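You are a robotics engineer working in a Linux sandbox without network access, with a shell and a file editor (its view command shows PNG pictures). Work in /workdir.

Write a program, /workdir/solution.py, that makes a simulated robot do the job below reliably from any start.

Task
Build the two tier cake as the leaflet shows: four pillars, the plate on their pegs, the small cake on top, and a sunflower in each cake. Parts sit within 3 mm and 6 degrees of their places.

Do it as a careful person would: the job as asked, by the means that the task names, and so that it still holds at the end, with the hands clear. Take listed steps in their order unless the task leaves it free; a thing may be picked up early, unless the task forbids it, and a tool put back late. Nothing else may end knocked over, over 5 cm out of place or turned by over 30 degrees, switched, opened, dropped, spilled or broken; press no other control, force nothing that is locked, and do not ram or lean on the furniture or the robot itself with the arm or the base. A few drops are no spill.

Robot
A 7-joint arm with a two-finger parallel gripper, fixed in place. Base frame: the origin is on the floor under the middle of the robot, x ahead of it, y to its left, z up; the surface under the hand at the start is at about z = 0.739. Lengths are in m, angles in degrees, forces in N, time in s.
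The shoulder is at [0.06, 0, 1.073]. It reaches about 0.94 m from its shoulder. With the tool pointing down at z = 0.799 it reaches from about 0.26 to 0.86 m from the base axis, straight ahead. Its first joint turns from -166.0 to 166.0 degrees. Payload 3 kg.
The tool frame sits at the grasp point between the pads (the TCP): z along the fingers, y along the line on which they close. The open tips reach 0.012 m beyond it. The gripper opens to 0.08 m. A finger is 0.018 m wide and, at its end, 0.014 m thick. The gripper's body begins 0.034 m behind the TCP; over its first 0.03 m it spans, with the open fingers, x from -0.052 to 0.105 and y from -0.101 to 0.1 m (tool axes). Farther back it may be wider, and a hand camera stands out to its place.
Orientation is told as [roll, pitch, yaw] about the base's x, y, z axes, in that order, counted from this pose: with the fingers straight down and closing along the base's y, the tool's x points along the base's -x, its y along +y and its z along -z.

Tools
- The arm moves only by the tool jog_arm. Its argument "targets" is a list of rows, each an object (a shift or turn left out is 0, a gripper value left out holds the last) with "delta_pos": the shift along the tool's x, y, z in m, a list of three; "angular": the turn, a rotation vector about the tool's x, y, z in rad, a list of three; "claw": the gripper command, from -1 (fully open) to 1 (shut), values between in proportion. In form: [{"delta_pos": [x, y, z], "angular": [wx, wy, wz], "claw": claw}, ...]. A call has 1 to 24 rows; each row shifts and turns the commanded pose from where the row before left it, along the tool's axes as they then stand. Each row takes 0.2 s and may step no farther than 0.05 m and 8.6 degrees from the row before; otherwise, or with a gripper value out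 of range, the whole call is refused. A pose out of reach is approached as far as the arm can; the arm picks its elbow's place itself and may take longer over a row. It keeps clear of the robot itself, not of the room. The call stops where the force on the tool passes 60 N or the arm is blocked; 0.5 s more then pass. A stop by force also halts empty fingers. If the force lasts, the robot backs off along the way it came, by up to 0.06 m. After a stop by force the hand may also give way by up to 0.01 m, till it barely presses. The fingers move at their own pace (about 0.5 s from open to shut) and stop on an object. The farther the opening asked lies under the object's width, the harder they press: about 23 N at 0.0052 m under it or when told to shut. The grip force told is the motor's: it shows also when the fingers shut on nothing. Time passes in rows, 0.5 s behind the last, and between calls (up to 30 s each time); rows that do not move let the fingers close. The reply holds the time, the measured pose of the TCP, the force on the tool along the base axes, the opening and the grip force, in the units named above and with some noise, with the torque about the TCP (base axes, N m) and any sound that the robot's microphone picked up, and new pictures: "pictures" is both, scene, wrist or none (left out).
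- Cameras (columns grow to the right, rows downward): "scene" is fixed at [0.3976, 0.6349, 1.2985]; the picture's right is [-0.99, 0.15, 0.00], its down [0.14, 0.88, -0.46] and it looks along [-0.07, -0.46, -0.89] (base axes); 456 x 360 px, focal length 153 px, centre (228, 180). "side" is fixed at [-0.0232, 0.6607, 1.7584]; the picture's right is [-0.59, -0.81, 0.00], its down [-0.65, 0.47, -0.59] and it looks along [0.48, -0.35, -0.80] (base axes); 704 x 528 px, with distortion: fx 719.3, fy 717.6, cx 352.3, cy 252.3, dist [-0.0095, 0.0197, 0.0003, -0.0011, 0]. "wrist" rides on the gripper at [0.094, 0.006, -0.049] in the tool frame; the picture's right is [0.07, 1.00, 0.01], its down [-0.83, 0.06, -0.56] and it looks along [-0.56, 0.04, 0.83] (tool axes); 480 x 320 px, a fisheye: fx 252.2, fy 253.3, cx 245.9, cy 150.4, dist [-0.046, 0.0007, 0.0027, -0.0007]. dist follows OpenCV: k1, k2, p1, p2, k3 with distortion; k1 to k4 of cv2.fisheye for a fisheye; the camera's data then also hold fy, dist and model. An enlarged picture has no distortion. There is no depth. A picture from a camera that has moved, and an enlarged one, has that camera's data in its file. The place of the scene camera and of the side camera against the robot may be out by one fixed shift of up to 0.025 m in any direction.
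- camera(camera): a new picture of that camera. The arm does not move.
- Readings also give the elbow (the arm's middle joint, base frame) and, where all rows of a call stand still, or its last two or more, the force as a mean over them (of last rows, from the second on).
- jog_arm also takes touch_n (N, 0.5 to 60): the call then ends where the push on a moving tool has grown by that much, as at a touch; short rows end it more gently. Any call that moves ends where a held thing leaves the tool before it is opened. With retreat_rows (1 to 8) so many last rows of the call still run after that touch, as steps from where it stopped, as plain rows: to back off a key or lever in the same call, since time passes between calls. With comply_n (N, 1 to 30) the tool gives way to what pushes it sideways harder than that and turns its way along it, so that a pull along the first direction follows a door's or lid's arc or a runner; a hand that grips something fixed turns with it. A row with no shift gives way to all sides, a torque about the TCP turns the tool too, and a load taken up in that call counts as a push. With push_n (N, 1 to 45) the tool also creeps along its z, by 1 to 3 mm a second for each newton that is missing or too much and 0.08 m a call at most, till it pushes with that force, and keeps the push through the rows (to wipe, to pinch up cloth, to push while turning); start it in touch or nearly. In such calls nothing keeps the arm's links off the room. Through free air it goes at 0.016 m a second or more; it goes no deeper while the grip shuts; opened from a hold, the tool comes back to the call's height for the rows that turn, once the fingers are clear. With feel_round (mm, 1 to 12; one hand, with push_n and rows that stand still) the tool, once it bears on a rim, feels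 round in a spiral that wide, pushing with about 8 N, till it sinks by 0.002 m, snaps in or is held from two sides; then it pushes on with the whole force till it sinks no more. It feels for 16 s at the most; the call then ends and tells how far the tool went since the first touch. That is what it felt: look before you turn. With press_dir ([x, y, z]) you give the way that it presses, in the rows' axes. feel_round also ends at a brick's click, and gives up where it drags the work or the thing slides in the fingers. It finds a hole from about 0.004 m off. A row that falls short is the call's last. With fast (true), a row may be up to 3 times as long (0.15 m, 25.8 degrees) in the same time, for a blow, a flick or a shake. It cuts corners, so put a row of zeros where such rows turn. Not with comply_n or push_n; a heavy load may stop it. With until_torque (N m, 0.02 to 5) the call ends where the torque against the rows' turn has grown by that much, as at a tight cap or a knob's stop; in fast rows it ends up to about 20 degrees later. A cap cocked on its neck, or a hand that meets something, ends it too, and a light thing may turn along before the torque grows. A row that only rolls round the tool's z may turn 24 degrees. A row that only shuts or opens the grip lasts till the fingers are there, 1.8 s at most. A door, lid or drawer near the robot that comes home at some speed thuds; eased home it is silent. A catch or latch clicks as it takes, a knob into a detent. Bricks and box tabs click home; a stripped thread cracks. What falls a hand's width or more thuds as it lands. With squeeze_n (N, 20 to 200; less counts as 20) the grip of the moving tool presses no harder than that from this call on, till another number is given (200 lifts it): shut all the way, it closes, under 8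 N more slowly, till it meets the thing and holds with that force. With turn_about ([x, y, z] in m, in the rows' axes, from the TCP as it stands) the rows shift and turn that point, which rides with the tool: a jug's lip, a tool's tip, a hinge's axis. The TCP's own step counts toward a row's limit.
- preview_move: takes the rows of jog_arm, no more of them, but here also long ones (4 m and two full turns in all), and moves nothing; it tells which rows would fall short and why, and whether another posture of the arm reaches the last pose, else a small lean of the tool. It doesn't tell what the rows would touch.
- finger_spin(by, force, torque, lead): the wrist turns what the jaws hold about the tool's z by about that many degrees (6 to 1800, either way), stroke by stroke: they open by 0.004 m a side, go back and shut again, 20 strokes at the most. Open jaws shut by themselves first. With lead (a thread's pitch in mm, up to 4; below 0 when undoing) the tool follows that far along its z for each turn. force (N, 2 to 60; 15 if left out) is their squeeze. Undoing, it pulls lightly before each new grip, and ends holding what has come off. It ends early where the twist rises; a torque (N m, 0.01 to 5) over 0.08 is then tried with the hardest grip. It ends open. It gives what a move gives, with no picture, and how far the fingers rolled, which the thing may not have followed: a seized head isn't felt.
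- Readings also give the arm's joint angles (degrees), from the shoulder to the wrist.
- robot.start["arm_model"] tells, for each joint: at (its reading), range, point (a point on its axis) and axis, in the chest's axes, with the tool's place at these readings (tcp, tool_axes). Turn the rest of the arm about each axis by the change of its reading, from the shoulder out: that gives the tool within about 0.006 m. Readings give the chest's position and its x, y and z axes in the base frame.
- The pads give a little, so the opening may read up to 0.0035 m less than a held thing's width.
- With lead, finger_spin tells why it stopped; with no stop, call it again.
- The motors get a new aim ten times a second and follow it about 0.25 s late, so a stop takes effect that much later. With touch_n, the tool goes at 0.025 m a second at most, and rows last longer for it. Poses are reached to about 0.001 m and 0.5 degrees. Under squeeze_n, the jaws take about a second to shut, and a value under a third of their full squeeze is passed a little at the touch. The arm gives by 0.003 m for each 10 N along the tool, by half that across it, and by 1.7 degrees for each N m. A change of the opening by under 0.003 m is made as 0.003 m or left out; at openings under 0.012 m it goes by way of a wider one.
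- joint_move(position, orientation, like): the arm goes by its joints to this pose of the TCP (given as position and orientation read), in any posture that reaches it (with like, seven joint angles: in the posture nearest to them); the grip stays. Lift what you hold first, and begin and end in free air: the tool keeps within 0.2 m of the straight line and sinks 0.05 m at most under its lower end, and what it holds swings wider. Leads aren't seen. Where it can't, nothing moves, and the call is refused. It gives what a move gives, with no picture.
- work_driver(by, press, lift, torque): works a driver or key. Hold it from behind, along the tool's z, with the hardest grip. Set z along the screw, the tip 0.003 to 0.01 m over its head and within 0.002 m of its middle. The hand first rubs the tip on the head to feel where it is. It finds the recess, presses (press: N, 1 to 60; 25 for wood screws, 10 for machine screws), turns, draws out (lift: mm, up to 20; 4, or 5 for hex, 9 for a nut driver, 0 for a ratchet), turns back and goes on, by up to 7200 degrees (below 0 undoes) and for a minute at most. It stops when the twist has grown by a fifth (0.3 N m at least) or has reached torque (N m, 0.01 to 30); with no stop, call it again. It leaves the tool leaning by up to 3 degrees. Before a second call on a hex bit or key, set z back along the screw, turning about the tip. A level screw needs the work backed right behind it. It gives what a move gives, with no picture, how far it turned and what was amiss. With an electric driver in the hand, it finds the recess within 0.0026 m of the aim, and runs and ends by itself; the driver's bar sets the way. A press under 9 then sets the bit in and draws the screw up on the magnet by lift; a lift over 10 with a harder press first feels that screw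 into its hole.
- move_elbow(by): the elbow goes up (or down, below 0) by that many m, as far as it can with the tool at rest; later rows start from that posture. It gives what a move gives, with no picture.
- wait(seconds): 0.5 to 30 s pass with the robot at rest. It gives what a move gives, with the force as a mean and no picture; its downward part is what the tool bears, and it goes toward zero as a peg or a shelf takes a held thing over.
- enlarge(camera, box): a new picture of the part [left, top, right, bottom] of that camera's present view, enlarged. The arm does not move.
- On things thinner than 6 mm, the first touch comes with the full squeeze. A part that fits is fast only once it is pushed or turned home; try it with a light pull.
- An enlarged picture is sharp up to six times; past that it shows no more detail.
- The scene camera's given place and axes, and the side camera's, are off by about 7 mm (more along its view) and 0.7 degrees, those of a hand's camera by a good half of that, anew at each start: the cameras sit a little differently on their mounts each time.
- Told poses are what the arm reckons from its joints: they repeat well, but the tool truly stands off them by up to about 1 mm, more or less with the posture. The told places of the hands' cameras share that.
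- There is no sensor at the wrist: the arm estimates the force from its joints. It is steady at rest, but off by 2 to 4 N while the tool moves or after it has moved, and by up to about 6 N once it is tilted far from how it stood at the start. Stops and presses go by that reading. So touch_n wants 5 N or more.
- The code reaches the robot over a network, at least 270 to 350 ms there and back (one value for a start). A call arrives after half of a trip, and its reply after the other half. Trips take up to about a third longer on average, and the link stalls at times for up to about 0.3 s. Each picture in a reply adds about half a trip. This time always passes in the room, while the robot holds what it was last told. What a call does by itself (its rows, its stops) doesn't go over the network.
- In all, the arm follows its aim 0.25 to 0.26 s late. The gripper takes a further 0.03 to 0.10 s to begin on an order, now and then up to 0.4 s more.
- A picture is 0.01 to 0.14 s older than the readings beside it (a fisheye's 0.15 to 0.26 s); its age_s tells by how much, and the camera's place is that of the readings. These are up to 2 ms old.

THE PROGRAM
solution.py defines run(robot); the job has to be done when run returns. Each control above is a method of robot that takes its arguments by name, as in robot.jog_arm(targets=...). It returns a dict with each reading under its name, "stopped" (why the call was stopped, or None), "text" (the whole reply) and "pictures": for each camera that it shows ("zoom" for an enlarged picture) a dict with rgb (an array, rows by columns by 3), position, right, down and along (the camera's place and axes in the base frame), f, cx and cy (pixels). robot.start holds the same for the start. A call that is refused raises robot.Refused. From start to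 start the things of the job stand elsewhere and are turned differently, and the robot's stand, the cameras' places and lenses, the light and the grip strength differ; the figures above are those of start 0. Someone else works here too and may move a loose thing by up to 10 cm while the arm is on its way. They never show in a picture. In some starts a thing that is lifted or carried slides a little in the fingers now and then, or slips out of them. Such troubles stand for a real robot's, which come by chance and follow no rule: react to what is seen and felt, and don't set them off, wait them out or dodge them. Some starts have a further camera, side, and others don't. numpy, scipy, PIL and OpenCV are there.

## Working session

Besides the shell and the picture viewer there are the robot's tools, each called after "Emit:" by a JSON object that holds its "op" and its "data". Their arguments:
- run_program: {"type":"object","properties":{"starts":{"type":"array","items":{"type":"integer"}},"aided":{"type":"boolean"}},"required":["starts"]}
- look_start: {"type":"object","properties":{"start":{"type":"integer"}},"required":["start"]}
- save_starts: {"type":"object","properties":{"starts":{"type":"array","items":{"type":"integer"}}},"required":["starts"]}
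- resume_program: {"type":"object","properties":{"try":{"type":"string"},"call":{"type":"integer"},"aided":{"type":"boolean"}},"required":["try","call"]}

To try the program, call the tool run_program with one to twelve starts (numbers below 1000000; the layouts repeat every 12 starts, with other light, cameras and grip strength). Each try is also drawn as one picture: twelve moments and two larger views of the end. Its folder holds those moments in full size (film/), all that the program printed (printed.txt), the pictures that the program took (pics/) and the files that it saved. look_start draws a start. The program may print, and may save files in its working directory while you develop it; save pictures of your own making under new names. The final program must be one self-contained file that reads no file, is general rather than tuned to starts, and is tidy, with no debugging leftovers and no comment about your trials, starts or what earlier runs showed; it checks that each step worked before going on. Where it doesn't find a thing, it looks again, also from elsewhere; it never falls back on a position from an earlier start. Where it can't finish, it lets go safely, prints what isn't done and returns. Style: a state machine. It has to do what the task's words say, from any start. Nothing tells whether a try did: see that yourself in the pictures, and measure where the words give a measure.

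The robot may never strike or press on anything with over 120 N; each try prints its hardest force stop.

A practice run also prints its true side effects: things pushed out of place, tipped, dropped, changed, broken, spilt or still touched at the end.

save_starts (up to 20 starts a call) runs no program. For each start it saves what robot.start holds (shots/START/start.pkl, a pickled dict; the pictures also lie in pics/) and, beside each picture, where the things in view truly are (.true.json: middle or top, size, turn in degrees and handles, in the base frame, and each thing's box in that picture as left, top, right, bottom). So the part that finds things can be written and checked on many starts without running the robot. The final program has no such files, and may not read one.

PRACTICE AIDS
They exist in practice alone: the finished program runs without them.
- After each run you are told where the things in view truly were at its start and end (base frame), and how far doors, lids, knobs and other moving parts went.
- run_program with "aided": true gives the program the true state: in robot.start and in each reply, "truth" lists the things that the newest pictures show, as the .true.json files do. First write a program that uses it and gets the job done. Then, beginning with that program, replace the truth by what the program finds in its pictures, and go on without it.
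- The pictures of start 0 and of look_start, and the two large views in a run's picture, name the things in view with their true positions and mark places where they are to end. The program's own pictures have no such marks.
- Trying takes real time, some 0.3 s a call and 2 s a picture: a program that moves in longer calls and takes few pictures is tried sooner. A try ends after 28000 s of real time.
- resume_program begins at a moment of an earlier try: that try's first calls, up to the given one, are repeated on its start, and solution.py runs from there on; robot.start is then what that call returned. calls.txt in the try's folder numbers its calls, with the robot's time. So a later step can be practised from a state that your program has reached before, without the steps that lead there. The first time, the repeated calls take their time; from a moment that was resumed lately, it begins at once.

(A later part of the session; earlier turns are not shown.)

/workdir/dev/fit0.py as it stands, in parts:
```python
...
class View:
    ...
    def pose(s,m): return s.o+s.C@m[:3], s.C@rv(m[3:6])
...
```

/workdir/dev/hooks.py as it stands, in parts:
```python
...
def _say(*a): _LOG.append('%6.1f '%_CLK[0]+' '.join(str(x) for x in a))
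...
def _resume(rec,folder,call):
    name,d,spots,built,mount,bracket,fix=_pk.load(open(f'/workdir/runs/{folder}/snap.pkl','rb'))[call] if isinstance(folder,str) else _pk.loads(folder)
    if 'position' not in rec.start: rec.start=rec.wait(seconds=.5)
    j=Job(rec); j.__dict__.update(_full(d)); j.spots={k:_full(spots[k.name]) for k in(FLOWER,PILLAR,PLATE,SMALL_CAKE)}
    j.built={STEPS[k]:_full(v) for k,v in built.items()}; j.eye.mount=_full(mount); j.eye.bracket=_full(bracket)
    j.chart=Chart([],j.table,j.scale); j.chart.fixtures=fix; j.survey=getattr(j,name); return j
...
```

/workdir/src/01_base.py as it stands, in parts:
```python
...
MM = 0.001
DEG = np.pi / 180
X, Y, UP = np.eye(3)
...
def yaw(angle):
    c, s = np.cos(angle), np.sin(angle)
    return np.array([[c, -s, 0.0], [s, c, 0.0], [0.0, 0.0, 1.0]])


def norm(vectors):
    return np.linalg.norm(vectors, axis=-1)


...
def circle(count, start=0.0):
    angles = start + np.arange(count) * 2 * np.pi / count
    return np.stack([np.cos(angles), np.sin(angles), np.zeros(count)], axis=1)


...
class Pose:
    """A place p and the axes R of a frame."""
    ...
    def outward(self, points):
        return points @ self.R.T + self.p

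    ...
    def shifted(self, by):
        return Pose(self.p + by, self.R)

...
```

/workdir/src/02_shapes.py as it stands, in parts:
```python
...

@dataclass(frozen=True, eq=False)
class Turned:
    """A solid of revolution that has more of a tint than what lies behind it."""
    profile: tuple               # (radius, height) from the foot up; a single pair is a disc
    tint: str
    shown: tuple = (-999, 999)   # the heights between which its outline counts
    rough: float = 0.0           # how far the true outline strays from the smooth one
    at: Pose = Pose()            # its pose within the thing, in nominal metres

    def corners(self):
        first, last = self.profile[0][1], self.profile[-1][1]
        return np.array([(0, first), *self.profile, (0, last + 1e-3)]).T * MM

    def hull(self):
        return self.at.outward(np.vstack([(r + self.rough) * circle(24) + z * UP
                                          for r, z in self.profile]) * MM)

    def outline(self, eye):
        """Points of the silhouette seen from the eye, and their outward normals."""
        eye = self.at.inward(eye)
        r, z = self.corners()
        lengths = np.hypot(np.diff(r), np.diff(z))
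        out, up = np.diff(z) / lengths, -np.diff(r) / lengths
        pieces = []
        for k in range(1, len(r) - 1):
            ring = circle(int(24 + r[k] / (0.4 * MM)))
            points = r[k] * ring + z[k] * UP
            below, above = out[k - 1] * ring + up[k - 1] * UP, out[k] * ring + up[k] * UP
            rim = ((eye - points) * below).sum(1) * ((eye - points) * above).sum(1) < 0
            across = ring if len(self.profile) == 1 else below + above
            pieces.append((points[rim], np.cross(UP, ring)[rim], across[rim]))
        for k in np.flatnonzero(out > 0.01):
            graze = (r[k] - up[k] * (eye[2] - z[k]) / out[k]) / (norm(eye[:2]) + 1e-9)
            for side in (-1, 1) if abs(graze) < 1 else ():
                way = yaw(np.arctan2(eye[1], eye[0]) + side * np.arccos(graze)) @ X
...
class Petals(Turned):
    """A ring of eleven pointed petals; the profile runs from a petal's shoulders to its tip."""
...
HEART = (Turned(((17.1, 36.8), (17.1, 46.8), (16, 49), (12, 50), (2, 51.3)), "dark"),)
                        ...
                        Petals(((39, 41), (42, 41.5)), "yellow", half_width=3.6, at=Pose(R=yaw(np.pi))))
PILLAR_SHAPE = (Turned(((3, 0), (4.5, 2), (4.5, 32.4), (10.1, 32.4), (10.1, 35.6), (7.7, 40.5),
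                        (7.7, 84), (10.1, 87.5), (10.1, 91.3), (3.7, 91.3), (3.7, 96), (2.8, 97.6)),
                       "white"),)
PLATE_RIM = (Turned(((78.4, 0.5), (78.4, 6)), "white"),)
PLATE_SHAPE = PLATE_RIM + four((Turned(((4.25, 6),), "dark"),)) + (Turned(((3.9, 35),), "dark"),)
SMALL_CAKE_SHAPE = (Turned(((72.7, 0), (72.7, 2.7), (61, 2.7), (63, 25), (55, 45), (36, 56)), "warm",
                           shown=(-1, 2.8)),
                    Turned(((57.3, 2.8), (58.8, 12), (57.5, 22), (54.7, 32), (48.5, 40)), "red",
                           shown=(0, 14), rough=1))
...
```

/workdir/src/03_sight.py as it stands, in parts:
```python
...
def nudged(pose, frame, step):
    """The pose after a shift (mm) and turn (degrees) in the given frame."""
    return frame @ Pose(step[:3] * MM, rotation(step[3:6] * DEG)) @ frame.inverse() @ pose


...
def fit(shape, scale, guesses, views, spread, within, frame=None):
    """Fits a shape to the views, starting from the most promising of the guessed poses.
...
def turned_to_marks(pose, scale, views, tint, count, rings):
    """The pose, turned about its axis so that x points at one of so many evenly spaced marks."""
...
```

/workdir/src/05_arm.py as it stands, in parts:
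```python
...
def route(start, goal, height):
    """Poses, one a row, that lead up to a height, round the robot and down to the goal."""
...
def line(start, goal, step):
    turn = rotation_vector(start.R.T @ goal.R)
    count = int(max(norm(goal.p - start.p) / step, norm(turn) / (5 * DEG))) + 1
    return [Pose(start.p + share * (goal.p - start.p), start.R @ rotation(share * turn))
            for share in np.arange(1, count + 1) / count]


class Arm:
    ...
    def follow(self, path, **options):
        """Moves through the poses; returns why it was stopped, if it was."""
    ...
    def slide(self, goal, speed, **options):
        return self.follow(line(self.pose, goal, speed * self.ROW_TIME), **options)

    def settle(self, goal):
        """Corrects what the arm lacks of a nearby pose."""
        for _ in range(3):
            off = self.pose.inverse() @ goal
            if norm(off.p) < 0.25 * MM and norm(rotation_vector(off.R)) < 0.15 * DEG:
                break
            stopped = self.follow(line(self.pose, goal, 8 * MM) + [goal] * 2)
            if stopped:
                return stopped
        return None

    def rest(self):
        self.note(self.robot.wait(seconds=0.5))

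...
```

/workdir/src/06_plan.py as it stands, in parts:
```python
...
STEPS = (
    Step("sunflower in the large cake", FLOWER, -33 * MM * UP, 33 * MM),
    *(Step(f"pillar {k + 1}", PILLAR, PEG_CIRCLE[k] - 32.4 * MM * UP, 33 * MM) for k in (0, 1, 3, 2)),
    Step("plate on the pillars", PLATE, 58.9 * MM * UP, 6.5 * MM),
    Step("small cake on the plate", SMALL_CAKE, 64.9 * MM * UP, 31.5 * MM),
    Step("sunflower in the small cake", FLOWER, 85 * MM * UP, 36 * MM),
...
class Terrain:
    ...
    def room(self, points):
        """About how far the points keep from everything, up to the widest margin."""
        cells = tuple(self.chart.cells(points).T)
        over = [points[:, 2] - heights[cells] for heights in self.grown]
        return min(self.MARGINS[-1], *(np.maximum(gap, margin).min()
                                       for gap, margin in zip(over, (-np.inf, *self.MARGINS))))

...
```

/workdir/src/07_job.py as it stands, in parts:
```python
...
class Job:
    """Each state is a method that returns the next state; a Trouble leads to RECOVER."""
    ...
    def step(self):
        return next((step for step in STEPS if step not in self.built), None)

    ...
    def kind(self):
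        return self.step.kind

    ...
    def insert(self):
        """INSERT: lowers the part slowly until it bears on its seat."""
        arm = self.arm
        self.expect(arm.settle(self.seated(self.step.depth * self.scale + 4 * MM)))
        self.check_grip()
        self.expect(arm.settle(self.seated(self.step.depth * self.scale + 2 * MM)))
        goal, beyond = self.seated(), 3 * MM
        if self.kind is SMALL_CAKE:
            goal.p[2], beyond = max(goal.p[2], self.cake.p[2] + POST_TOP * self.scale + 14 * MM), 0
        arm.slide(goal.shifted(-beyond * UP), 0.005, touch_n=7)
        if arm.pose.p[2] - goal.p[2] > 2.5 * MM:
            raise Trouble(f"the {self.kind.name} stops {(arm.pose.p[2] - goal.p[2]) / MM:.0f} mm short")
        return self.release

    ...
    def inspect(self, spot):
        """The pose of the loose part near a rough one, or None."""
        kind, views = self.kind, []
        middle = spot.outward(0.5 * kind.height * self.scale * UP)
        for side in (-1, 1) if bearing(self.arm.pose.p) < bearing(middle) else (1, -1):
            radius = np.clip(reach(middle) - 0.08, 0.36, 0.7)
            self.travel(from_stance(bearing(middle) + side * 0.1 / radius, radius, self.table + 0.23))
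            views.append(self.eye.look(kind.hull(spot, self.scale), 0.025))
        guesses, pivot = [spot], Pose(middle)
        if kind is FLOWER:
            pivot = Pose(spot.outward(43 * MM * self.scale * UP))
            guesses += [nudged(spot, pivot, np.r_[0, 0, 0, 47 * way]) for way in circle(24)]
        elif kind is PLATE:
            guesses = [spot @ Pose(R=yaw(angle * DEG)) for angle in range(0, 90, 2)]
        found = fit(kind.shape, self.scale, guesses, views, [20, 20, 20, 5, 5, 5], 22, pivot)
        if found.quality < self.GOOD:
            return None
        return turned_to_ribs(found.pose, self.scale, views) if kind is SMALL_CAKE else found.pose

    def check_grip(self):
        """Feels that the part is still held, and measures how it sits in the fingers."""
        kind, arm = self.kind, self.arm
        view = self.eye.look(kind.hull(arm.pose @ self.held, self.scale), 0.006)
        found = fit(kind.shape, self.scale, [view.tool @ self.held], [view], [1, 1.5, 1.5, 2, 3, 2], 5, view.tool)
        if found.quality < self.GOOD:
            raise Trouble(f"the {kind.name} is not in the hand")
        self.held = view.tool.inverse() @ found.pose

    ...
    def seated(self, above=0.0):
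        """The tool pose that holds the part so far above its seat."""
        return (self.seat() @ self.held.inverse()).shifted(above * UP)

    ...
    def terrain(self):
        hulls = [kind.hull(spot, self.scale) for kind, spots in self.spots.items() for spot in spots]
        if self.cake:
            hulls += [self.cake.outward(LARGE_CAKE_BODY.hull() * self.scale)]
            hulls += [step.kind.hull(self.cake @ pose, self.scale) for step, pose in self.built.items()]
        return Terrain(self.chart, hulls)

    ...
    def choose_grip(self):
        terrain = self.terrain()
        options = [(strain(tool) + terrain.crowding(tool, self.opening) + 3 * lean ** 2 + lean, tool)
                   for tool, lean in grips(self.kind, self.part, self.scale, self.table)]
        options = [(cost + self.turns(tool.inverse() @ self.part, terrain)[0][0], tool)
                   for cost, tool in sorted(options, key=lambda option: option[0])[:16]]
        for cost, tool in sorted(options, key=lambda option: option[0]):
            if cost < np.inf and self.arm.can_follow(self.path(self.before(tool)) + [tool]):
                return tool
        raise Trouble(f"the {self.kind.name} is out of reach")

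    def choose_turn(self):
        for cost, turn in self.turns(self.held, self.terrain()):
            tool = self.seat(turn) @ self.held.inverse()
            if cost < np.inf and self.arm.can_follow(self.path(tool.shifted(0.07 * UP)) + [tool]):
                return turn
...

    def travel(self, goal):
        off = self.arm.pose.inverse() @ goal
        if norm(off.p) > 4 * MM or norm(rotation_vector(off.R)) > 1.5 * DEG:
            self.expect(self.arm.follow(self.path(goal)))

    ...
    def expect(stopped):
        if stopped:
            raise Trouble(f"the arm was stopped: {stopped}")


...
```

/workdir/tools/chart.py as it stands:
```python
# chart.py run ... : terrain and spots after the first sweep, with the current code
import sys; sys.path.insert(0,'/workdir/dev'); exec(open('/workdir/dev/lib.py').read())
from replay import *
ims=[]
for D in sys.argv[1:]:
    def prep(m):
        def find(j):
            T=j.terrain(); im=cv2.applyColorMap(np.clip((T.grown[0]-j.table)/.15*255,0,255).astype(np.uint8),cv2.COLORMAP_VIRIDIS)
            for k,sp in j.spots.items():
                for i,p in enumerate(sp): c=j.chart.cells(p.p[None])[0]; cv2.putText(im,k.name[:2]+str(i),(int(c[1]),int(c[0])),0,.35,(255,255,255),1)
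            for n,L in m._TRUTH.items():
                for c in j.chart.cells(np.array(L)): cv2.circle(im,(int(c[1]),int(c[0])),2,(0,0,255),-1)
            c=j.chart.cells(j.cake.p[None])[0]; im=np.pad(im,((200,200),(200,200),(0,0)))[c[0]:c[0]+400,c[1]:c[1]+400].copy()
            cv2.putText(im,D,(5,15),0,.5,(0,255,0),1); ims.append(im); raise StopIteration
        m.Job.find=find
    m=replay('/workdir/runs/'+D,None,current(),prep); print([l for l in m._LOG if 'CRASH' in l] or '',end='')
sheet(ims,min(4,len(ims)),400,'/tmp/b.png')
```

View /tmp/a.png

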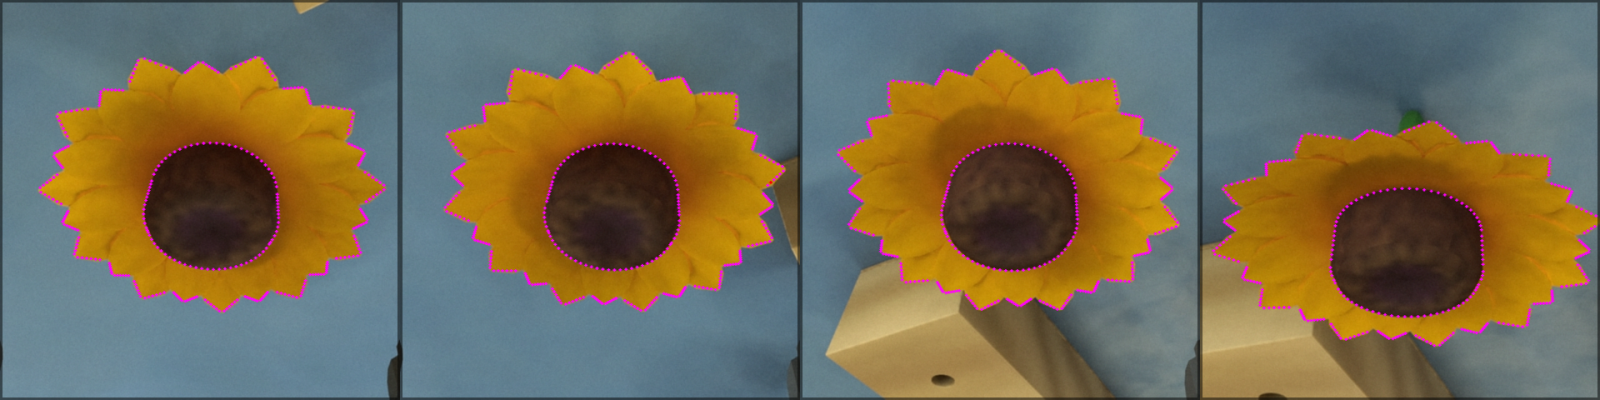

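```bash
cd /workdir && cat > tools/ed.py <<'E'
def sub(f,a,b):
    f='/workdir/'+f; s=open(f).read(); assert s.count(a)==1,(f,s.count(a),a[:60]); open(f,'w').write(s.replace(a,b))
def between(f,a,z,b):
    f='/workdir/'+f; s=open(f).read(); assert s.count(a)==1,(f,s.count(a),a[:60]); i=s.index(a); j=s.index(z,i+len(a)) if z else len(s); open(f,'w').write(s[:i]+b+s[j:])
BASE,SHAPES,SIGHT,FIND,ARM,PLAN,JOB=['src/'+n+'.py' for n in '01_base 02_shapes 03_sight 04_find 05_arm 06_plan 07_job'.split()]
E
python - <<'E'
exec(open('tools/ed.py').read())
between(SHAPES,'HEART = ','PILLAR_SHAPE','''HEART = (Turned(((17.1, 36.7), (17.1, 46.4), (15.6, 49.3), (12, 50.2), (2, 51.3)), "dark"),)
ROUND_FLOWER = HEART + (Turned(((40.7, 41),), "yellow", rough=3.5),)
FLOWER_SHAPE = HEART + (
    Petals(((40.25, 41.05), (45.15, 42.05)), "yellow", half_width=5),
    Petals(((38.85, 41), (41.75, 41.45)), "yellow", half_width=3.6, at=Pose(R=yaw(np.pi))))
''')
between(PLAN,'@dataclass(frozen=True, eq=False)\nclass Kind','@dataclass(frozen=True, eq=False)\nclass Step','''@dataclass(frozen=True, eq=False)
class Kind:
    """A kind of part, how to see it and how to hold it; sizes are nominal."""
    name: str
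    shape: tuple
    round_shape: tuple    # what of it looks the same however it is turned about its axis
    height: float
    width: float          # where it is held
    pinch: float          # how far under that width the jaws are sent
    slack: float          # how much wider they open
    tips: float           # how high the finger tips stand on the part
    aside: float = 0.0    # how far from its axis the grip is
    leans: tuple = (0,)   # by how many degrees the hand may lean against its axis
    marks: tuple = ()     # what tells its turn: tint, count, and the rings that they lie on
    turns: int = 24       # in how many ways round it may be seated

    def hull(self, pose, scale):
        return pose.outward(np.vstack([solid.hull() for solid in self.shape]) * scale)


FLOWER = Kind("sunflower", FLOWER_SHAPE, ROUND_FLOWER, height=51.3 * MM,
              width=34 * MM, pinch=4.5 * MM, slack=12 * MM, tips=42.5 * MM,
              leans=(0, 12, 22, 30, 37, 44, 52, 60, 68), marks=("yellow", 11, ((42, 41.5), (43, 41.5))))
PILLAR = Kind("pillar", PILLAR_SHAPE, (replace(PILLAR_SHAPE[0], shown=(32, 99)),), height=97.6 * MM,
              width=20 * MM, pinch=5 * MM, slack=14 * MM, tips=77 * MM, leans=(0, 20, 40, 55, 70, 90))
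PLATE = Kind("plate", PLATE_SHAPE, PLATE_RIM, height=37.5 * MM,
             width=20.5 * MM, pinch=6 * MM, slack=16 * MM, tips=17 * MM,
             leans=(0, 12, 22), marks=("dark", 4, ((62, 6), (64, 6))), turns=4)
SMALL_CAKE = Kind("small cake", SMALL_CAKE_SHAPE, SMALL_CAKE_SHAPE, height=56 * MM,
                  width=48 * MM, pinch=3.8 * MM, slack=8.3 * MM, tips=23 * MM, aside=35 * MM,
                  marks=("white", 12, ((30, 55), (38, 53), (46, 48))), turns=12)


''')
between(JOB,'        guesses, pivot = [spot], Pose(middle)','    def check_grip','''        guesses, pivot = [spot], Pose(middle)
        if kind is FLOWER:
            pivot = Pose(spot.outward(43 * MM * self.scale * UP))
            guesses += [nudged(spot, pivot, np.r_[0, 0, 0, 47 * way]) for way in circle(24)]
        found = fit(kind.round_shape, self.scale, guesses, views, [20, 20, 20, 5, 5, 5], 22, pivot)
        if kind.marks:
            guess = turned_to_marks(found.pose, self.scale, views, *kind.marks)
            found = fit(kind.shape, self.scale, [guess], views, [5, 5, 5, 5, 5, 2], 1, pivot)
        return found.pose if found.quality > self.GOOD else None

''')
between(JOB,'        terrain = self.terrain()\n        wanted','    def travel','''        terrain = self.terrain()
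        ends = [(end.p, terrain.room(end.outward(points)) - 2 * MM) for end in (start, goal)]

        def clear(pose):
            wanted = min(0.025, *(room + 0.5 * max(0, norm((pose.p - p)[:2]) - 0.02) for p, room in ends))
            return terrain.room(pose.outward(points)) > wanted

        for height in (0, *np.arange(max(start.p[2], goal.p[2]), self.table + 0.42, 0.025)):
            path = route(start, goal, height)
            if all(clear(pose) for a, b in zip(path, path[1:]) for pose in line(a, b, 0.02)):
                break
        return path

''')
between(ARM,'    def settle','    def rest','''    def settle(self, goal, point=np.zeros(3)):
        """Makes up for what a point that rides with the tool lacks of its place at the goal."""
        for _ in range(4):
            lack = goal.outward(point) - self.pose.outward(point)
            if norm(lack) < 0.4 * MM:
                break
            aim = self.pose.shifted(0.8 * lack)
            stopped = self.follow(line(self.pose, aim, 4 * MM) + [aim])
            if stopped:
                return stopped
        return None

''')
between(JOB,'        self.expect(arm.settle(self.seated(self.step.depth * self.scale + 4','        goal, beyond','''        self.expect(arm.slide(self.seated(self.step.depth * self.scale + 6 * MM), 0.04))
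        self.check_grip()
        mouth = self.seated(self.step.depth * self.scale + 2 * MM)
        self.expect(arm.slide(mouth, 0.01) or arm.settle(mouth, self.held.p))
''')
E
cat > dev/d1.py <<'E'
def _find(j):
    _say('SPOTS',{k.name:[np.round(p.p*1e3) for p in v] for k,v in j.spots.items()})
    for name,k in (('red velvet top tier',6),('white separator plate',5),('white cake pillar',1),('sunflower pick',0)):
        Job.step=STEPS[k]
        for c in list(_TRUTH[name])[:4:3 if k==1 else 1]:
            p=j.inspect(Pose(c-UP*j.kind.height*j.scale/2+[.004,-.004,.003]))
            _say('RESULT',name,p and ((p.outward(UP*j.kind.height*j.scale/2)-c)*1e3,round(p.tilt/DEG,1)))
Job.find=_find
E
./mk dev/d1.py
```

```text
(no output)
```

Emit:
{"op": "run_program", "data": {"starts": [48,49,50,51,52,53,54,55,56,57,58,59], "aided": true}}

```text
start 48: the program ran to its end; ended at 119 s after 69 calls; force stops 0; side effects: none; picture: runs/016_start48/film.png
truly, at the start (base frame, m): large lemon ring cake middle [0.454, 0.202, 0.789], turned -96.0 degrees; white cake pillar middle [0.306, 0.417, 0.796], turned 109.0 degrees; white cake pillar middle [0.358, 0.433, 0.796], turned -37.0 degrees; white cake pillar middle [0.41, 0.448, 0.796], turned -4.0 degrees; white cake pillar middle [0.462, 0.464, 0.796], turned 155.0 degrees; sunflower pick middle [0.585, 0.542, 0.766], turned 171.0 degrees; white separator plate middle [0.575, -0.087, 0.759], turned -82.0 degrees; red velvet top tier middle [0.386, -0.138, 0.797], turned 104.0 degrees; sunflower pick middle [0.571, 0.72, 0.766], turned -130.0 degrees; leaflet middle [0.788, -0.047, 0.864], turned -86.0 degrees; round riser middle [0.375, -0.129, 0.754], turned -88.0 degrees
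truly, at the end (base frame, m): large lemon ring cake middle [0.454, 0.202, 0.789], turned -96.0 degrees; white cake pillar middle [0.306, 0.417, 0.796], turned 109.0 degrees; white cake pillar middle [0.358, 0.433, 0.796], turned -37.0 degrees; white cake pillar middle [0.41, 0.448, 0.796], turned -4.0 degrees; white cake pillar middle [0.462, 0.464, 0.796], turned 155.0 degrees; sunflower pick middle [0.585, 0.542, 0.766], turned 171.0 degrees; white separator plate middle [0.575, -0.087, 0.759], turned -82.0 degrees; red velvet top tier middle [0.386, -0.138, 0.797], turned 104.0 degrees; sunflower pick middle [0.571, 0.72, 0.766], turned -130.0 degrees; flower block middle [0.447, 0.612, 0.759], turned -89.0 degrees; pillar block middle [0.384, 0.441, 0.759], turned -73.0 degrees

start 49: the program ran to its end; ended at 108 s after 63 calls; force stops 0; side effects: none; picture: runs/016_start49/film.png
truly, at the start (base frame, m): large lemon ring cake middle [0.258, 0.486, 0.792], turned -120.0 degrees; white cake pillar middle [0.016, 0.559, 0.799], turned 161.0 degrees; white cake pillar middle [0.043, 0.603, 0.799], turned -120.0 degrees; white cake pillar middle [0.071, 0.647, 0.799], turned 130.0 degrees; white cake pillar middle [0.098, 0.691, 0.799], turned 61.0 degrees; sunflower pick middle [-0.081, 0.785, 0.771], turned 35.0 degrees; white separator plate middle [0.593, 0.377, 0.764], turned -36.0 degrees; red velvet top tier middle [0.416, 0.163, 0.801], turned 147.0 degrees; sunflower pick middle [0.218, 0.854, 0.771], turned 47.0 degrees; round riser middle [0.425, 0.184, 0.76], turned -22.0 degrees
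truly, at the end (base frame, m): large lemon ring cake middle [0.258, 0.486, 0.792], turned -120.0 degrees; white cake pillar middle [0.016, 0.559, 0.799], turned 161.0 degrees; white cake pillar middle [0.043, 0.603, 0.799], turned -120.0 degrees; white cake pillar middle [0.071, 0.647, 0.799], turned 130.0 degrees; white cake pillar middle [0.098, 0.691, 0.799], turned 61.0 degrees; sunflower pick middle [-0.081, 0.785, 0.771], turned 35.0 degrees; white separator plate middle [0.593, 0.377, 0.764], turned -36.0 degrees; red velvet top tier middle [0.416, 0.163, 0.801], turned 147.0 degrees; sunflower pick middle [0.218, 0.854, 0.771], turned 47.0 degrees; flower block middle [0.022, 0.752, 0.764], turned -30.0 degrees; pillar block middle [0.057, 0.625, 0.764], turned -32.0 degrees

start 50: the program ran to its end; ended at 122 s after 69 calls; force stops 0; side effects: none; picture: runs/016_start50/film.png
truly, at the start (base frame, m): large lemon ring cake middle [0.326, 0.396, 0.785], turned -67.0 degrees; white cake pillar middle [0.163, 0.547, 0.792], turned 34.0 degrees; white cake pillar middle [0.21, 0.573, 0.792], turned -147.0 degrees; white cake pillar middle [0.256, 0.6, 0.792], turned -168.0 degrees; white cake pillar middle [0.303, 0.626, 0.792], turned 162.0 degrees; sunflower pick middle [-0.034, 0.696, 0.762], turned 100.0 degrees; white separator plate middle [0.664, 0.132, 0.755], turned -113.0 degrees; red velvet top tier middle [0.47, 0.007, 0.793], turned -146.0 degrees; sunflower pick middle [0.07, 0.779, 0.762], turned 13.0 degrees; pillar block middle [0.233, 0.587, 0.755], turned -60.0 degrees; flower block middle [0.095, 0.652, 0.755], turned -52.0 degrees
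truly, at the end (base frame, m): large lemon ring cake middle [0.326, 0.396, 0.785], turned -67.0 degrees; white cake pillar middle [0.163, 0.547, 0.792], turned 34.0 degrees; white cake pillar middle [0.21, 0.573, 0.792], turned -147.0 degrees; white cake pillar middle [0.256, 0.6, 0.792], turned -168.0 degrees; white cake pillar middle [0.303, 0.626, 0.792], turned 162.0 degrees; sunflower pick middle [-0.034, 0.696, 0.762], turned 100.0 degrees; white separator plate middle [0.664, 0.132, 0.755], turned -113.0 degrees; red velvet top tier middle [0.47, 0.007, 0.793], turned -146.0 degrees; sunflower pick middle [0.07, 0.779, 0.762], turned 13.0 degrees; flower block middle [0.095, 0.652, 0.755], turned -52.0 degrees; pillar block middle [0.233, 0.587, 0.755], turned -60.0 degrees

start 51: the program ran to its end; ended at 121 s after 69 calls; force stops 0; side effects: none; picture: runs/016_start51/film.png
truly, at the start (base frame, m): large lemon ring cake middle [0.509, 0.147, 0.794], turned -76.0 degrees; white cake pillar middle [0.459, 0.395, 0.801], turned 86.0 degrees; white cake pillar middle [0.512, 0.399, 0.801], turned 40.0 degrees; white cake pillar middle [0.564, 0.404, 0.801], turned -35.0 degrees; white cake pillar middle [0.617, 0.408, 0.801], turned -79.0 degrees; sunflower pick middle [0.422, 0.501, 0.772], turned 175.0 degrees; white separator plate middle [0.621, -0.211, 0.765], turned 88.0 degrees; red velvet top tier middle [0.422, -0.186, 0.804], turned 169.0 degrees; sunflower pick middle [0.691, 0.61, 0.772], turned -104.0 degrees; pillar block middle [0.538, 0.401, 0.765], turned -85.0 degrees
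truly, at the end (base frame, m): large lemon ring cake middle [0.509, 0.147, 0.794], turned -76.0 degrees; white cake pillar middle [0.459, 0.395, 0.801], turned 86.0 degrees; white cake pillar middle [0.512, 0.399, 0.801], turned 40.0 degrees; white cake pillar middle [0.564, 0.404, 0.801], turned -35.0 degrees; white cake pillar middle [0.617, 0.408, 0.801], turned -79.0 degrees; sunflower pick middle [0.422, 0.501, 0.772], turned 175.0 degrees; white separator plate middle [0.621, -0.211, 0.765], turned 88.0 degrees; red velvet top tier middle [0.422, -0.186, 0.804], turned 169.0 degrees; sunflower pick middle [0.691, 0.61, 0.772], turned -104.0 degrees; pillar block middle [0.538, 0.401, 0.765], turned -85.0 degrees; flower block middle [0.553, 0.534, 0.765], turned -93.0 degrees

start 52: the program ran to its end; ended at 117 s after 69 calls; force stops 0; side effects: none; picture: runs/016_start52/film.png
truly, at the start (base frame, m): large lemon ring cake middle [0.343, 0.462, 0.779], turned -9.0 degrees; white cake pillar middle [0.063, 0.554, 0.786], turned -100.0 degrees; white cake pillar middle [0.102, 0.587, 0.786], turned -93.0 degrees; white cake pillar middle [0.142, 0.62, 0.786], turned -42.0 degrees; white cake pillar middle [0.181, 0.653, 0.786], turned 56.0 degrees; sunflower pick middle [-0.078, 0.668, 0.757], turned 119.0 degrees; white separator plate middle [0.629, 0.292, 0.75], turned -54.0 degrees; red velvet top tier middle [0.505, 0.143, 0.788], turned -24.0 degrees; sunflower pick middle [0.096, 0.822, 0.757], turned 95.0 degrees; pillar block middle [0.122, 0.603, 0.751], turned -50.0 degrees; flower block middle [0.101, 0.717, 0.76], turned 130.0 degrees
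truly, at the end (base frame, m): large lemon ring cake middle [0.343, 0.462, 0.779], turned -9.0 degrees; white cake pillar middle [0.063, 0.554, 0.786], turned -100.0 degrees; white cake pillar middle [0.102, 0.587, 0.786], turned -93.0 degrees; white cake pillar middle [0.142, 0.62, 0.786], turned -42.0 degrees; white cake pillar middle [0.181, 0.653, 0.786], turned 56.0 degrees; sunflower pick middle [-0.078, 0.668, 0.757], turned 119.0 degrees; white separator plate middle [0.629, 0.292, 0.75], turned -54.0 degrees; red velvet top tier middle [0.505, 0.143, 0.788], turned -24.0 degrees; sunflower pick middle [0.096, 0.822, 0.757], turned 95.0 degrees; flower block middle [0.101, 0.717, 0.76], turned 130.0 degrees; pillar block middle [0.122, 0.603, 0.751], turned -50.0 degrees

start 53: the program ran to its end; ended at 135 s after 73 calls; force stops 0; side effects: none; picture: runs/016_start53/film.png
truly, at the start (base frame, m): large lemon ring cake middle [0.56, 0.161, 0.785], turned -82.0 degrees; white cake pillar middle [0.422, 0.411, 0.792], turned -175.0 degrees; white cake pillar middle [0.47, 0.39, 0.792], turned 141.0 degrees; white cake pillar middle [0.518, 0.369, 0.792], turned -17.0 degrees; white cake pillar middle [0.566, 0.349, 0.792], turned 94.0 degrees; sunflower pick middle [0.484, 0.63, 0.763], turned -163.0 degrees; white separator plate middle [0.608, -0.203, 0.756], turned 174.0 degrees; red velvet top tier middle [0.374, -0.219, 0.795], turned -65.0 degrees; sunflower pick middle [0.686, 0.495, 0.763], turned 14.0 degrees
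truly, at the end (base frame, m): large lemon ring cake middle [0.56, 0.161, 0.785], turned -82.0 degrees; white cake pillar middle [0.422, 0.411, 0.792], turned -175.0 degrees; white cake pillar middle [0.47, 0.39, 0.792], turned 141.0 degrees; white cake pillar middle [0.518, 0.369, 0.792], turned -17.0 degrees; white cake pillar middle [0.566, 0.349, 0.792], turned 94.0 degrees; sunflower pick middle [0.484, 0.63, 0.763], turned -163.0 degrees; white separator plate middle [0.608, -0.203, 0.756], turned 174.0 degrees; red velvet top tier middle [0.374, -0.219, 0.795], turned -65.0 degrees; sunflower pick middle [0.686, 0.495, 0.763], turned 14.0 degrees; pillar block middle [0.494, 0.38, 0.757], turned -114.0 degrees; flower block middle [0.524, 0.537, 0.757], turned -71.0 degrees

start 54: the program ran to its end; ended at 119 s after 69 calls; force stops 0; side effects: none; picture: runs/016_start54/film.png
truly, at the start (base frame, m): large lemon ring cake middle [0.436, 0.236, 0.782], turned -172.0 degrees; white cake pillar middle [0.415, 0.485, 0.789], turned -175.0 degrees; white cake pillar middle [0.467, 0.491, 0.789], turned 3.0 degrees; white cake pillar middle [0.519, 0.497, 0.789], turned 46.0 degrees; white cake pillar middle [0.571, 0.502, 0.789], turned 15.0 degrees; sunflower pick middle [0.4, 0.672, 0.76], turned 160.0 degrees; white separator plate middle [0.549, -0.029, 0.753], turned 33.0 degrees; red velvet top tier middle [0.396, -0.114, 0.792], turned 161.0 degrees; sunflower pick middle [0.595, 0.67, 0.754], turned -124.0 degrees; pillar block middle [0.493, 0.494, 0.753], turned -84.0 degrees
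truly, at the end (base frame, m): large lemon ring cake middle [0.436, 0.236, 0.782], turned -172.0 degrees; white cake pillar middle [0.415, 0.485, 0.789], turned -175.0 degrees; white cake pillar middle [0.467, 0.491, 0.789], turned 3.0 degrees; white cake pillar middle [0.519, 0.497, 0.789], turned 46.0 degrees; white cake pillar middle [0.571, 0.502, 0.789], turned 15.0 degrees; sunflower pick middle [0.4, 0.672, 0.76], turned 160.0 degrees; white separator plate middle [0.549, -0.029, 0.753], turned 33.0 degrees; red velvet top tier middle [0.396, -0.114, 0.792], turned 161.0 degrees; sunflower pick middle [0.595, 0.67, 0.754], turned -124.0 degrees; pillar block middle [0.493, 0.494, 0.753], turned -84.0 degrees; flower block middle [0.539, 0.687, 0.753], turned -45.0 degrees

start 55: the program ran to its end; ended at 116 s after 69 calls; force stops 0; side effects: none; picture: runs/016_start55/film.png
truly, at the start (base frame, m): large lemon ring cake middle [0.566, -0.35, 0.788], turned -128.0 degrees; white cake pillar middle [0.647, -0.092, 0.795], turned -64.0 degrees; white cake pillar middle [0.686, -0.131, 0.795], turned 144.0 degrees; white cake pillar middle [0.725, -0.169, 0.795], turned 120.0 degrees; white cake pillar middle [0.764, -0.208, 0.795], turned 52.0 degrees; sunflower pick middle [0.812, 0.024, 0.765], turned 152.0 degrees; white separator plate middle [0.369, -0.57, 0.758], turned -139.0 degrees; red velvet top tier middle [0.23, -0.453, 0.796], turned -80.0 degrees; sunflower pick middle [0.942, -0.121, 0.765], turned 17.0 degrees
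truly, at the end (base frame, m): large lemon ring cake middle [0.566, -0.35, 0.788], turned -128.0 degrees; white cake pillar middle [0.647, -0.092, 0.795], turned -64.0 degrees; white cake pillar middle [0.686, -0.131, 0.795], turned 144.0 degrees; white cake pillar middle [0.725, -0.169, 0.795], turned 120.0 degrees; white cake pillar middle [0.764, -0.208, 0.795], turned 52.0 degrees; sunflower pick middle [0.812, 0.024, 0.765], turned 152.0 degrees; white separator plate middle [0.369, -0.57, 0.758], turned -139.0 degrees; red velvet top tier middle [0.23, -0.453, 0.796], turned -80.0 degrees; sunflower pick middle [0.942, -0.121, 0.765], turned 17.0 degrees; pillar block middle [0.705, -0.15, 0.758], turned -135.0 degrees; flower block middle [0.756, -0.059, 0.758], turned -138.0 degrees

start 56: the program ran to its end; ended at 117 s after 69 calls; force stops 0; side effects: none; picture: runs/016_start56/film.png
truly, at the start (base frame, m): large lemon ring cake middle [0.514, 0.272, 0.792], turned -135.0 degrees; white cake pillar middle [0.293, 0.404, 0.799], turned -131.0 degrees; white cake pillar middle [0.333, 0.437, 0.799], turned 141.0 degrees; white cake pillar middle [0.372, 0.47, 0.799], turned 125.0 degrees; white cake pillar middle [0.412, 0.503, 0.799], turned 166.0 degrees; sunflower pick middle [0.171, 0.545, 0.775], turned 42.0 degrees; white separator plate middle [0.792, 0.126, 0.764], turned -57.0 degrees; red velvet top tier middle [0.598, 0.046, 0.802], turned 180.0 degrees; sunflower pick middle [0.493, 0.665, 0.771], turned -103.0 degrees; round riser middle [0.609, 0.045, 0.76], turned -33.0 degrees
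truly, at the end (base frame, m): large lemon ring cake middle [0.514, 0.272, 0.792], turned -135.0 degrees; white cake pillar middle [0.293, 0.404, 0.799], turned -131.0 degrees; white cake pillar middle [0.333, 0.437, 0.799], turned 141.0 degrees; white cake pillar middle [0.372, 0.47, 0.799], turned 125.0 degrees; white cake pillar middle [0.412, 0.503, 0.799], turned 166.0 degrees; sunflower pick middle [0.171, 0.545, 0.775], turned 42.0 degrees; white separator plate middle [0.792, 0.126, 0.764], turned -57.0 degrees; red velvet top tier middle [0.598, 0.046, 0.802], turned 180.0 degrees; sunflower pick middle [0.493, 0.665, 0.771], turned -103.0 degrees; pillar block middle [0.353, 0.453, 0.764], turned -50.0 degrees; flower block middle [0.197, 0.519, 0.764], turned -19.0 degrees; leaflet middle [0.882, 0.373, 0.885], turned -47.0 degrees

start 57: the program ran to its end; ended at 122 s after 69 calls; force stops 0; side effects: none; picture: runs/016_start57/film.png
truly, at the start (base frame, m): large lemon ring cake middle [0.595, 0.14, 0.784], turned -98.0 degrees; white cake pillar middle [0.393, 0.366, 0.79], turned -67.0 degrees; white cake pillar middle [0.443, 0.359, 0.79], turned -132.0 degrees; white cake pillar middle [0.494, 0.351, 0.79], turned 30.0 degrees; white cake pillar middle [0.544, 0.344, 0.79], turned -17.0 degrees; sunflower pick middle [0.376, 0.477, 0.762], turned -104.0 degrees; white separator plate middle [0.636, -0.138, 0.755], turned -81.0 degrees; red velvet top tier middle [0.446, -0.283, 0.794], turned -56.0 degrees; sunflower pick middle [0.695, 0.58, 0.762], turned -8.0 degrees; pillar block middle [0.468, 0.355, 0.756], turned -98.0 degrees; flower block middle [0.571, 0.465, 0.756], turned -80.0 degrees
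truly, at the end (base frame, m): large lemon ring cake middle [0.595, 0.14, 0.784], turned -98.0 degrees; white cake pillar middle [0.393, 0.366, 0.79], turned -67.0 degrees; white cake pillar middle [0.443, 0.359, 0.79], turned -132.0 degrees; white cake pillar middle [0.494, 0.351, 0.79], turned 30.0 degrees; white cake pillar middle [0.544, 0.344, 0.79], turned -17.0 degrees; sunflower pick middle [0.376, 0.477, 0.762], turned -104.0 degrees; white separator plate middle [0.636, -0.138, 0.755], turned -81.0 degrees; red velvet top tier middle [0.446, -0.283, 0.794], turned -56.0 degrees; sunflower pick middle [0.695, 0.58, 0.762], turned -8.0 degrees; flower block middle [0.571, 0.465, 0.756], turned -80.0 degrees; pillar block middle [0.468, 0.355, 0.756], turned -98.0 degrees

start 58: the program ran to its end; ended at 117 s after 69 calls; force stops 0; side effects: none; picture: runs/016_start58/film.png
truly, at the start (base frame, m): large lemon ring cake middle [0.577, 0.217, 0.786], turned -110.0 degrees; white cake pillar middle [0.467, 0.437, 0.793], turned 42.0 degrees; white cake pillar middle [0.52, 0.439, 0.793], turned 103.0 degrees; white cake pillar middle [0.573, 0.441, 0.793], turned 85.0 degrees; white cake pillar middle [0.627, 0.443, 0.793], turned -151.0 degrees; sunflower pick middle [0.481, 0.674, 0.764], turned 177.0 degrees; white separator plate middle [0.608, -0.085, 0.757], turned 100.0 degrees; red velvet top tier middle [0.42, -0.134, 0.794], turned 103.0 degrees; sunflower pick middle [0.692, 0.633, 0.764], turned 162.0 degrees
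truly, at the end (base frame, m): large lemon ring cake middle [0.577, 0.217, 0.786], turned -110.0 degrees; white cake pillar middle [0.467, 0.437, 0.793], turned 42.0 degrees; white cake pillar middle [0.52, 0.439, 0.793], turned 103.0 degrees; white cake pillar middle [0.573, 0.441, 0.793], turned 85.0 degrees; white cake pillar middle [0.627, 0.443, 0.793], turned -151.0 degrees; sunflower pick middle [0.481, 0.674, 0.764], turned 177.0 degrees; white separator plate middle [0.608, -0.085, 0.757], turned 100.0 degrees; red velvet top tier middle [0.42, -0.134, 0.794], turned 103.0 degrees; sunflower pick middle [0.692, 0.633, 0.764], turned 162.0 degrees; pillar block middle [0.547, 0.44, 0.757], turned -88.0 degrees; flower block middle [0.519, 0.571, 0.757], turned -59.0 degrees

start 59: the program ran to its end; ended at 126 s after 69 calls; force stops 0; side effects: none; picture: runs/016_start59/film.png
truly, at the start (base frame, m): large lemon ring cake middle [0.525, 0.382, 0.791], turned 50.0 degrees; white cake pillar middle [0.333, 0.538, 0.798], turned -14.0 degrees; white cake pillar middle [0.372, 0.577, 0.798], turned 149.0 degrees; white cake pillar middle [0.41, 0.616, 0.798], turned 171.0 degrees; white cake pillar middle [0.448, 0.655, 0.798], turned -81.0 degrees; sunflower pick middle [0.19, 0.596, 0.773], turned 93.0 degrees; white separator plate middle [0.808, 0.196, 0.761], turned -56.0 degrees; red velvet top tier middle [0.682, 0.059, 0.799], turned -51.0 degrees; sunflower pick middle [0.363, 0.776, 0.768], turned 156.0 degrees; flower block middle [0.226, 0.589, 0.761], turned -30.0 degrees; pillar block middle [0.391, 0.597, 0.761], turned -44.0 degrees
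truly, at the end (base frame, m): large lemon ring cake middle [0.525, 0.382, 0.791], turned 50.0 degrees; white cake pillar middle [0.333, 0.538, 0.798], turned -14.0 degrees; white cake pillar middle [0.372, 0.577, 0.798], turned 149.0 degrees; white cake pillar middle [0.41, 0.616, 0.798], turned 171.0 degrees; white cake pillar middle [0.448, 0.655, 0.798], turned -81.0 degrees; sunflower pick middle [0.19, 0.596, 0.773], turned 93.0 degrees; white separator plate middle [0.808, 0.196, 0.761], turned -56.0 degrees; red velvet top tier middle [0.682, 0.059, 0.799], turned -51.0 degrees; sunflower pick middle [0.363, 0.776, 0.768], turned 156.0 degrees; pillar block middle [0.391, 0.597, 0.761], turned -44.0 degrees; flower block middle [0.226, 0.589, 0.761], turned -30.0 degrees
```

```bash
cd /workdir && for d in runs/016*; do echo -n "${d:14} "; grep -h "CAL\|PRINT\|CRASH" $d/log.txt | sed -E 's/^ *[0-9.]+ +//; s/ +/ /g; s/(\.[0-9]{4})[0-9]+/\1/g' | tr '\n' ' '; echo; echo -n '   '; grep -B1 RESULT $d/log.txt | grep -v '^--' | sed -E 's/.* q ([0-9.]+) .*/q\1/; s/.*RESULT [a-z ]+//; s/array|np.float64|[(),]//g; s/ +/ /g; s/(\.[0-9])[0-9]([] ])/\1\2/g' | tr '\n' ' '; echo; done; python tools/chart.py $(ls runs | grep 016)
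```

```text
48 CAL [454.21 201.24 838.09] 39.5139 S 1.0317 table 0.7398 [-4.85 4.46 10.36] [-0.18 0.44 -0.79] 
   q0.56 [ 0.3 -2.3 -1.4] 3.2 q0.52 [ 2.1 0.1 -1.1 ] 1.5 q0.74 [-1.0 0.8 1.1] 0.2 q0.65 [-1. 0.5 -1.9] 0.3 q0.57 [-0.9 -0.2 -1.3] 0.0 q0.52 [-0.9 0.8 -1.1] 1.9 
49 CAL [257.96 486.5 838.87] 104.8050 S 0.9806 table 0.7454 [-1.34 6.02 1.66] [-0.3 0.15 -0.14] PRINT _find: the arm was stopped: stopped in row 8: the arm was blocked (arm near the robot's body); the commanded pose is now the measured one PRINT not done: sunflower in the large cake, pillar 1, pillar 2, pillar 4, pillar 3, plate on the pillars, small cake on the plate, sunflower in the small cake 
   q0.89 [0.0 0.3 0.1] 0.3 q0.86 [0.0 0.8 0.7] 0.4 q0.95 [0.2 0.0 0.5] 0.1 q0.88 [-0.6 -0.4 -0.2] 0.1 
50 CAL [326.83 396.19 833.22] 68.5696 S 1.0228 table 0.7358 [1.02 0.51 5.78] [ 0.07 0.65 -0.31] 
   q0.72 [ 1.7 -0.2 -0.4 ] 1.4 q0.71 [0.9 0.1 0.1] 0.1 q0.87 [-0.6 -0.4 0.3] 0.1 q0.76 [-0.7 0.8 -0.6] 0.1 q0.86 [-0.5 0.3 0.0] 0.3 q0.94 [-0.6 0.1 0.1 ] 0.1 
51 CAL [509.34 146.93 842.56] 58.6337 S 1.0136 table 0.7460 [-1.13 4.96 -8.06] [0.34 0.43 0.56] 
   q0.72 [ 0.6 -0.9 0.2] 1.4 q0.58 [ 0.8 -1.1 0.9] 0.5 q0.77 [ 0.4 -1.6 2.2] 0.1 q0.74 [ 0.5 -1.9 2.8] 0.4 q0.63 [ 0.5 -1.4 0.8] 0.5 q0.71 [ 1.3 -2.1 0.8] 1.3 
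52 CAL [343.46 461.53 825.2 ] 35.9675 S 0.9759 table 0.7322 [-1.84 2.44 8.47] [-0.2 0.24 -0.64] 
   q0.84 [ 0.7 1. -0.1] 0.8 q0.87 [0.7 1.0 0.7] 0.3 q0.93 [-0.2 0.4 -0.3] 0.0 q0.75 [ 0.0 -0.5 -1.2] 0.1 q0.97 [ 0.6 -0.2 -0.3] 0.5 q0.65 [-0.4 0.2 -0.2] 0.7 
53 CAL [560.12 160.77 832.94] 53.0447 S 0.9924 table 0.7384 [-0.02 -2.12 -5.15] [ 0.01 -0.23 -0.25] 
   q0.88 [-0.0 -0.9 -1.2] 0.9 q0.71 [-0.4 -0.0 0.2] 0.4 q0.90 [-0.2 -0.1 0.1] 0.2 q0.87 [-0.5 -0.4 0.0] 0.2 q0.99 [-0.8 -0.3 0.7] 0.3 q0.99 [-0.8 -0.6 0.5] 0.1 
54 CAL [435.36 236.74 829.93] 52.7132 S 0.9959 table 0.7350 [1.68 1.56 5.49] [ 0.18 -0.23 0.07] 
   q0.77 [ 1.1 0.5 -1.1 ] 1.4 q0.69 [ 0.9 -0.1 0.0] 0.5 q0.82 [0.4 0.5 0.3] 0.2 q0.80 [0.5 0.2 0.5 ] 0.1 q0.53 [0.0 0.7 0.2] 0.1 q0.74 [ 0.9 0.4 -0.2] 47.1 
55 CAL [ 566.22 -349.58 838.39] 6.6795 S 1.0447 table 0.7388 [ 3.5 2.52 -1.86] [ 0.12 -0.02 -0.18] 
   q0.90 [ 0.5 -0.6 -0.9] 0.4 q0.89 [ 0.8 -0.0 0.3] 0.2 q0.93 [ 0.3 -0.4 1.2] 0.2 q0.83 [0.4 0.4 1.0] 0.2 q0.99 [ 0.5 -0.0 1.1 ] 0.1 q0.99 [ 1.0 -0.1 1.3] 0.1 
56 CAL [513.77 272.15 839.47] -0.5440 S 0.9786 table 0.7462 [ 8.35 -1.51 -3.03] [-0.34 -0.48 -0.1 ] 
   q0.91 [ 0.2 -0.9 -1.3] 0.8 q0.86 [ 0.2 -1.3 -0.2] 0.3 q0.91 [ 0.8 -1.4 0.4] 0.0 q0.86 [ 0.4 -0.9 0.3 ] 0.2 q0.99 [ 0.3 -0.2 0.3] 2.8 q0.99 [ 1.1 -0.2 -0.6] 0.3 
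57 CAL [594.38 140.47 830.15] 37.1607 S 0.9714 table 0.7376 [-0.22 7.14 -2.41] [-0.04 0.02 -0.17] 
   q0.86 [-0.1 -0.3 -0.2] 0.4 q0.99 [-0.3 -0.1 0.6] 0.0 q0.92 [-0.2 -0.3 0.4] 0.0 q0.86 [-0.1 -0.5 0.8] 0.1 q0.97 [ 0.4 -0.7 0.8] 0.3 q0.99 [ 0.5 -0.3 -0.0] 0.3 
58 CAL [577.74 217. 835.07] 25.2607 S 1.0168 table 0.7382 [ 2.7 1.09 -3.19] [-0.07 0.01 -0.23] 
   q0.75 [ 0.6 -1.1 1. ] 1.4 q0.76 [0.6 0. 1.0] 0.1 q0.88 [-0.0 0.6 1.4] 0.1 q0.79 [0.2 0.8 0.8 ] 0.3 q0.94 [-0.1 -0.1 1.3] 0.1 q0.95 [0.4 1.0 1.1] 0.4 
59 CAL [524.66 382.98 840.67] 4.3734 S 1.0384 table 0.7417 [-1.07 -2.55 -5.32] [ 0.23 -0.15 0.75] 
   q0.71 [ 1.1 0.2 -1.4] 1.8 q0.59 [-0.5 -0.5 0.0] 0.4 q0.76 [ 1.8 -0.2 2.0] 0.2 q0.72 [ 0.8 -0.0 2.0] 0.4 q0.59 [ 0.9 -1.6 0.6] 2.2 q0.66 [0.8 0.0 0.6] 0.8 
```

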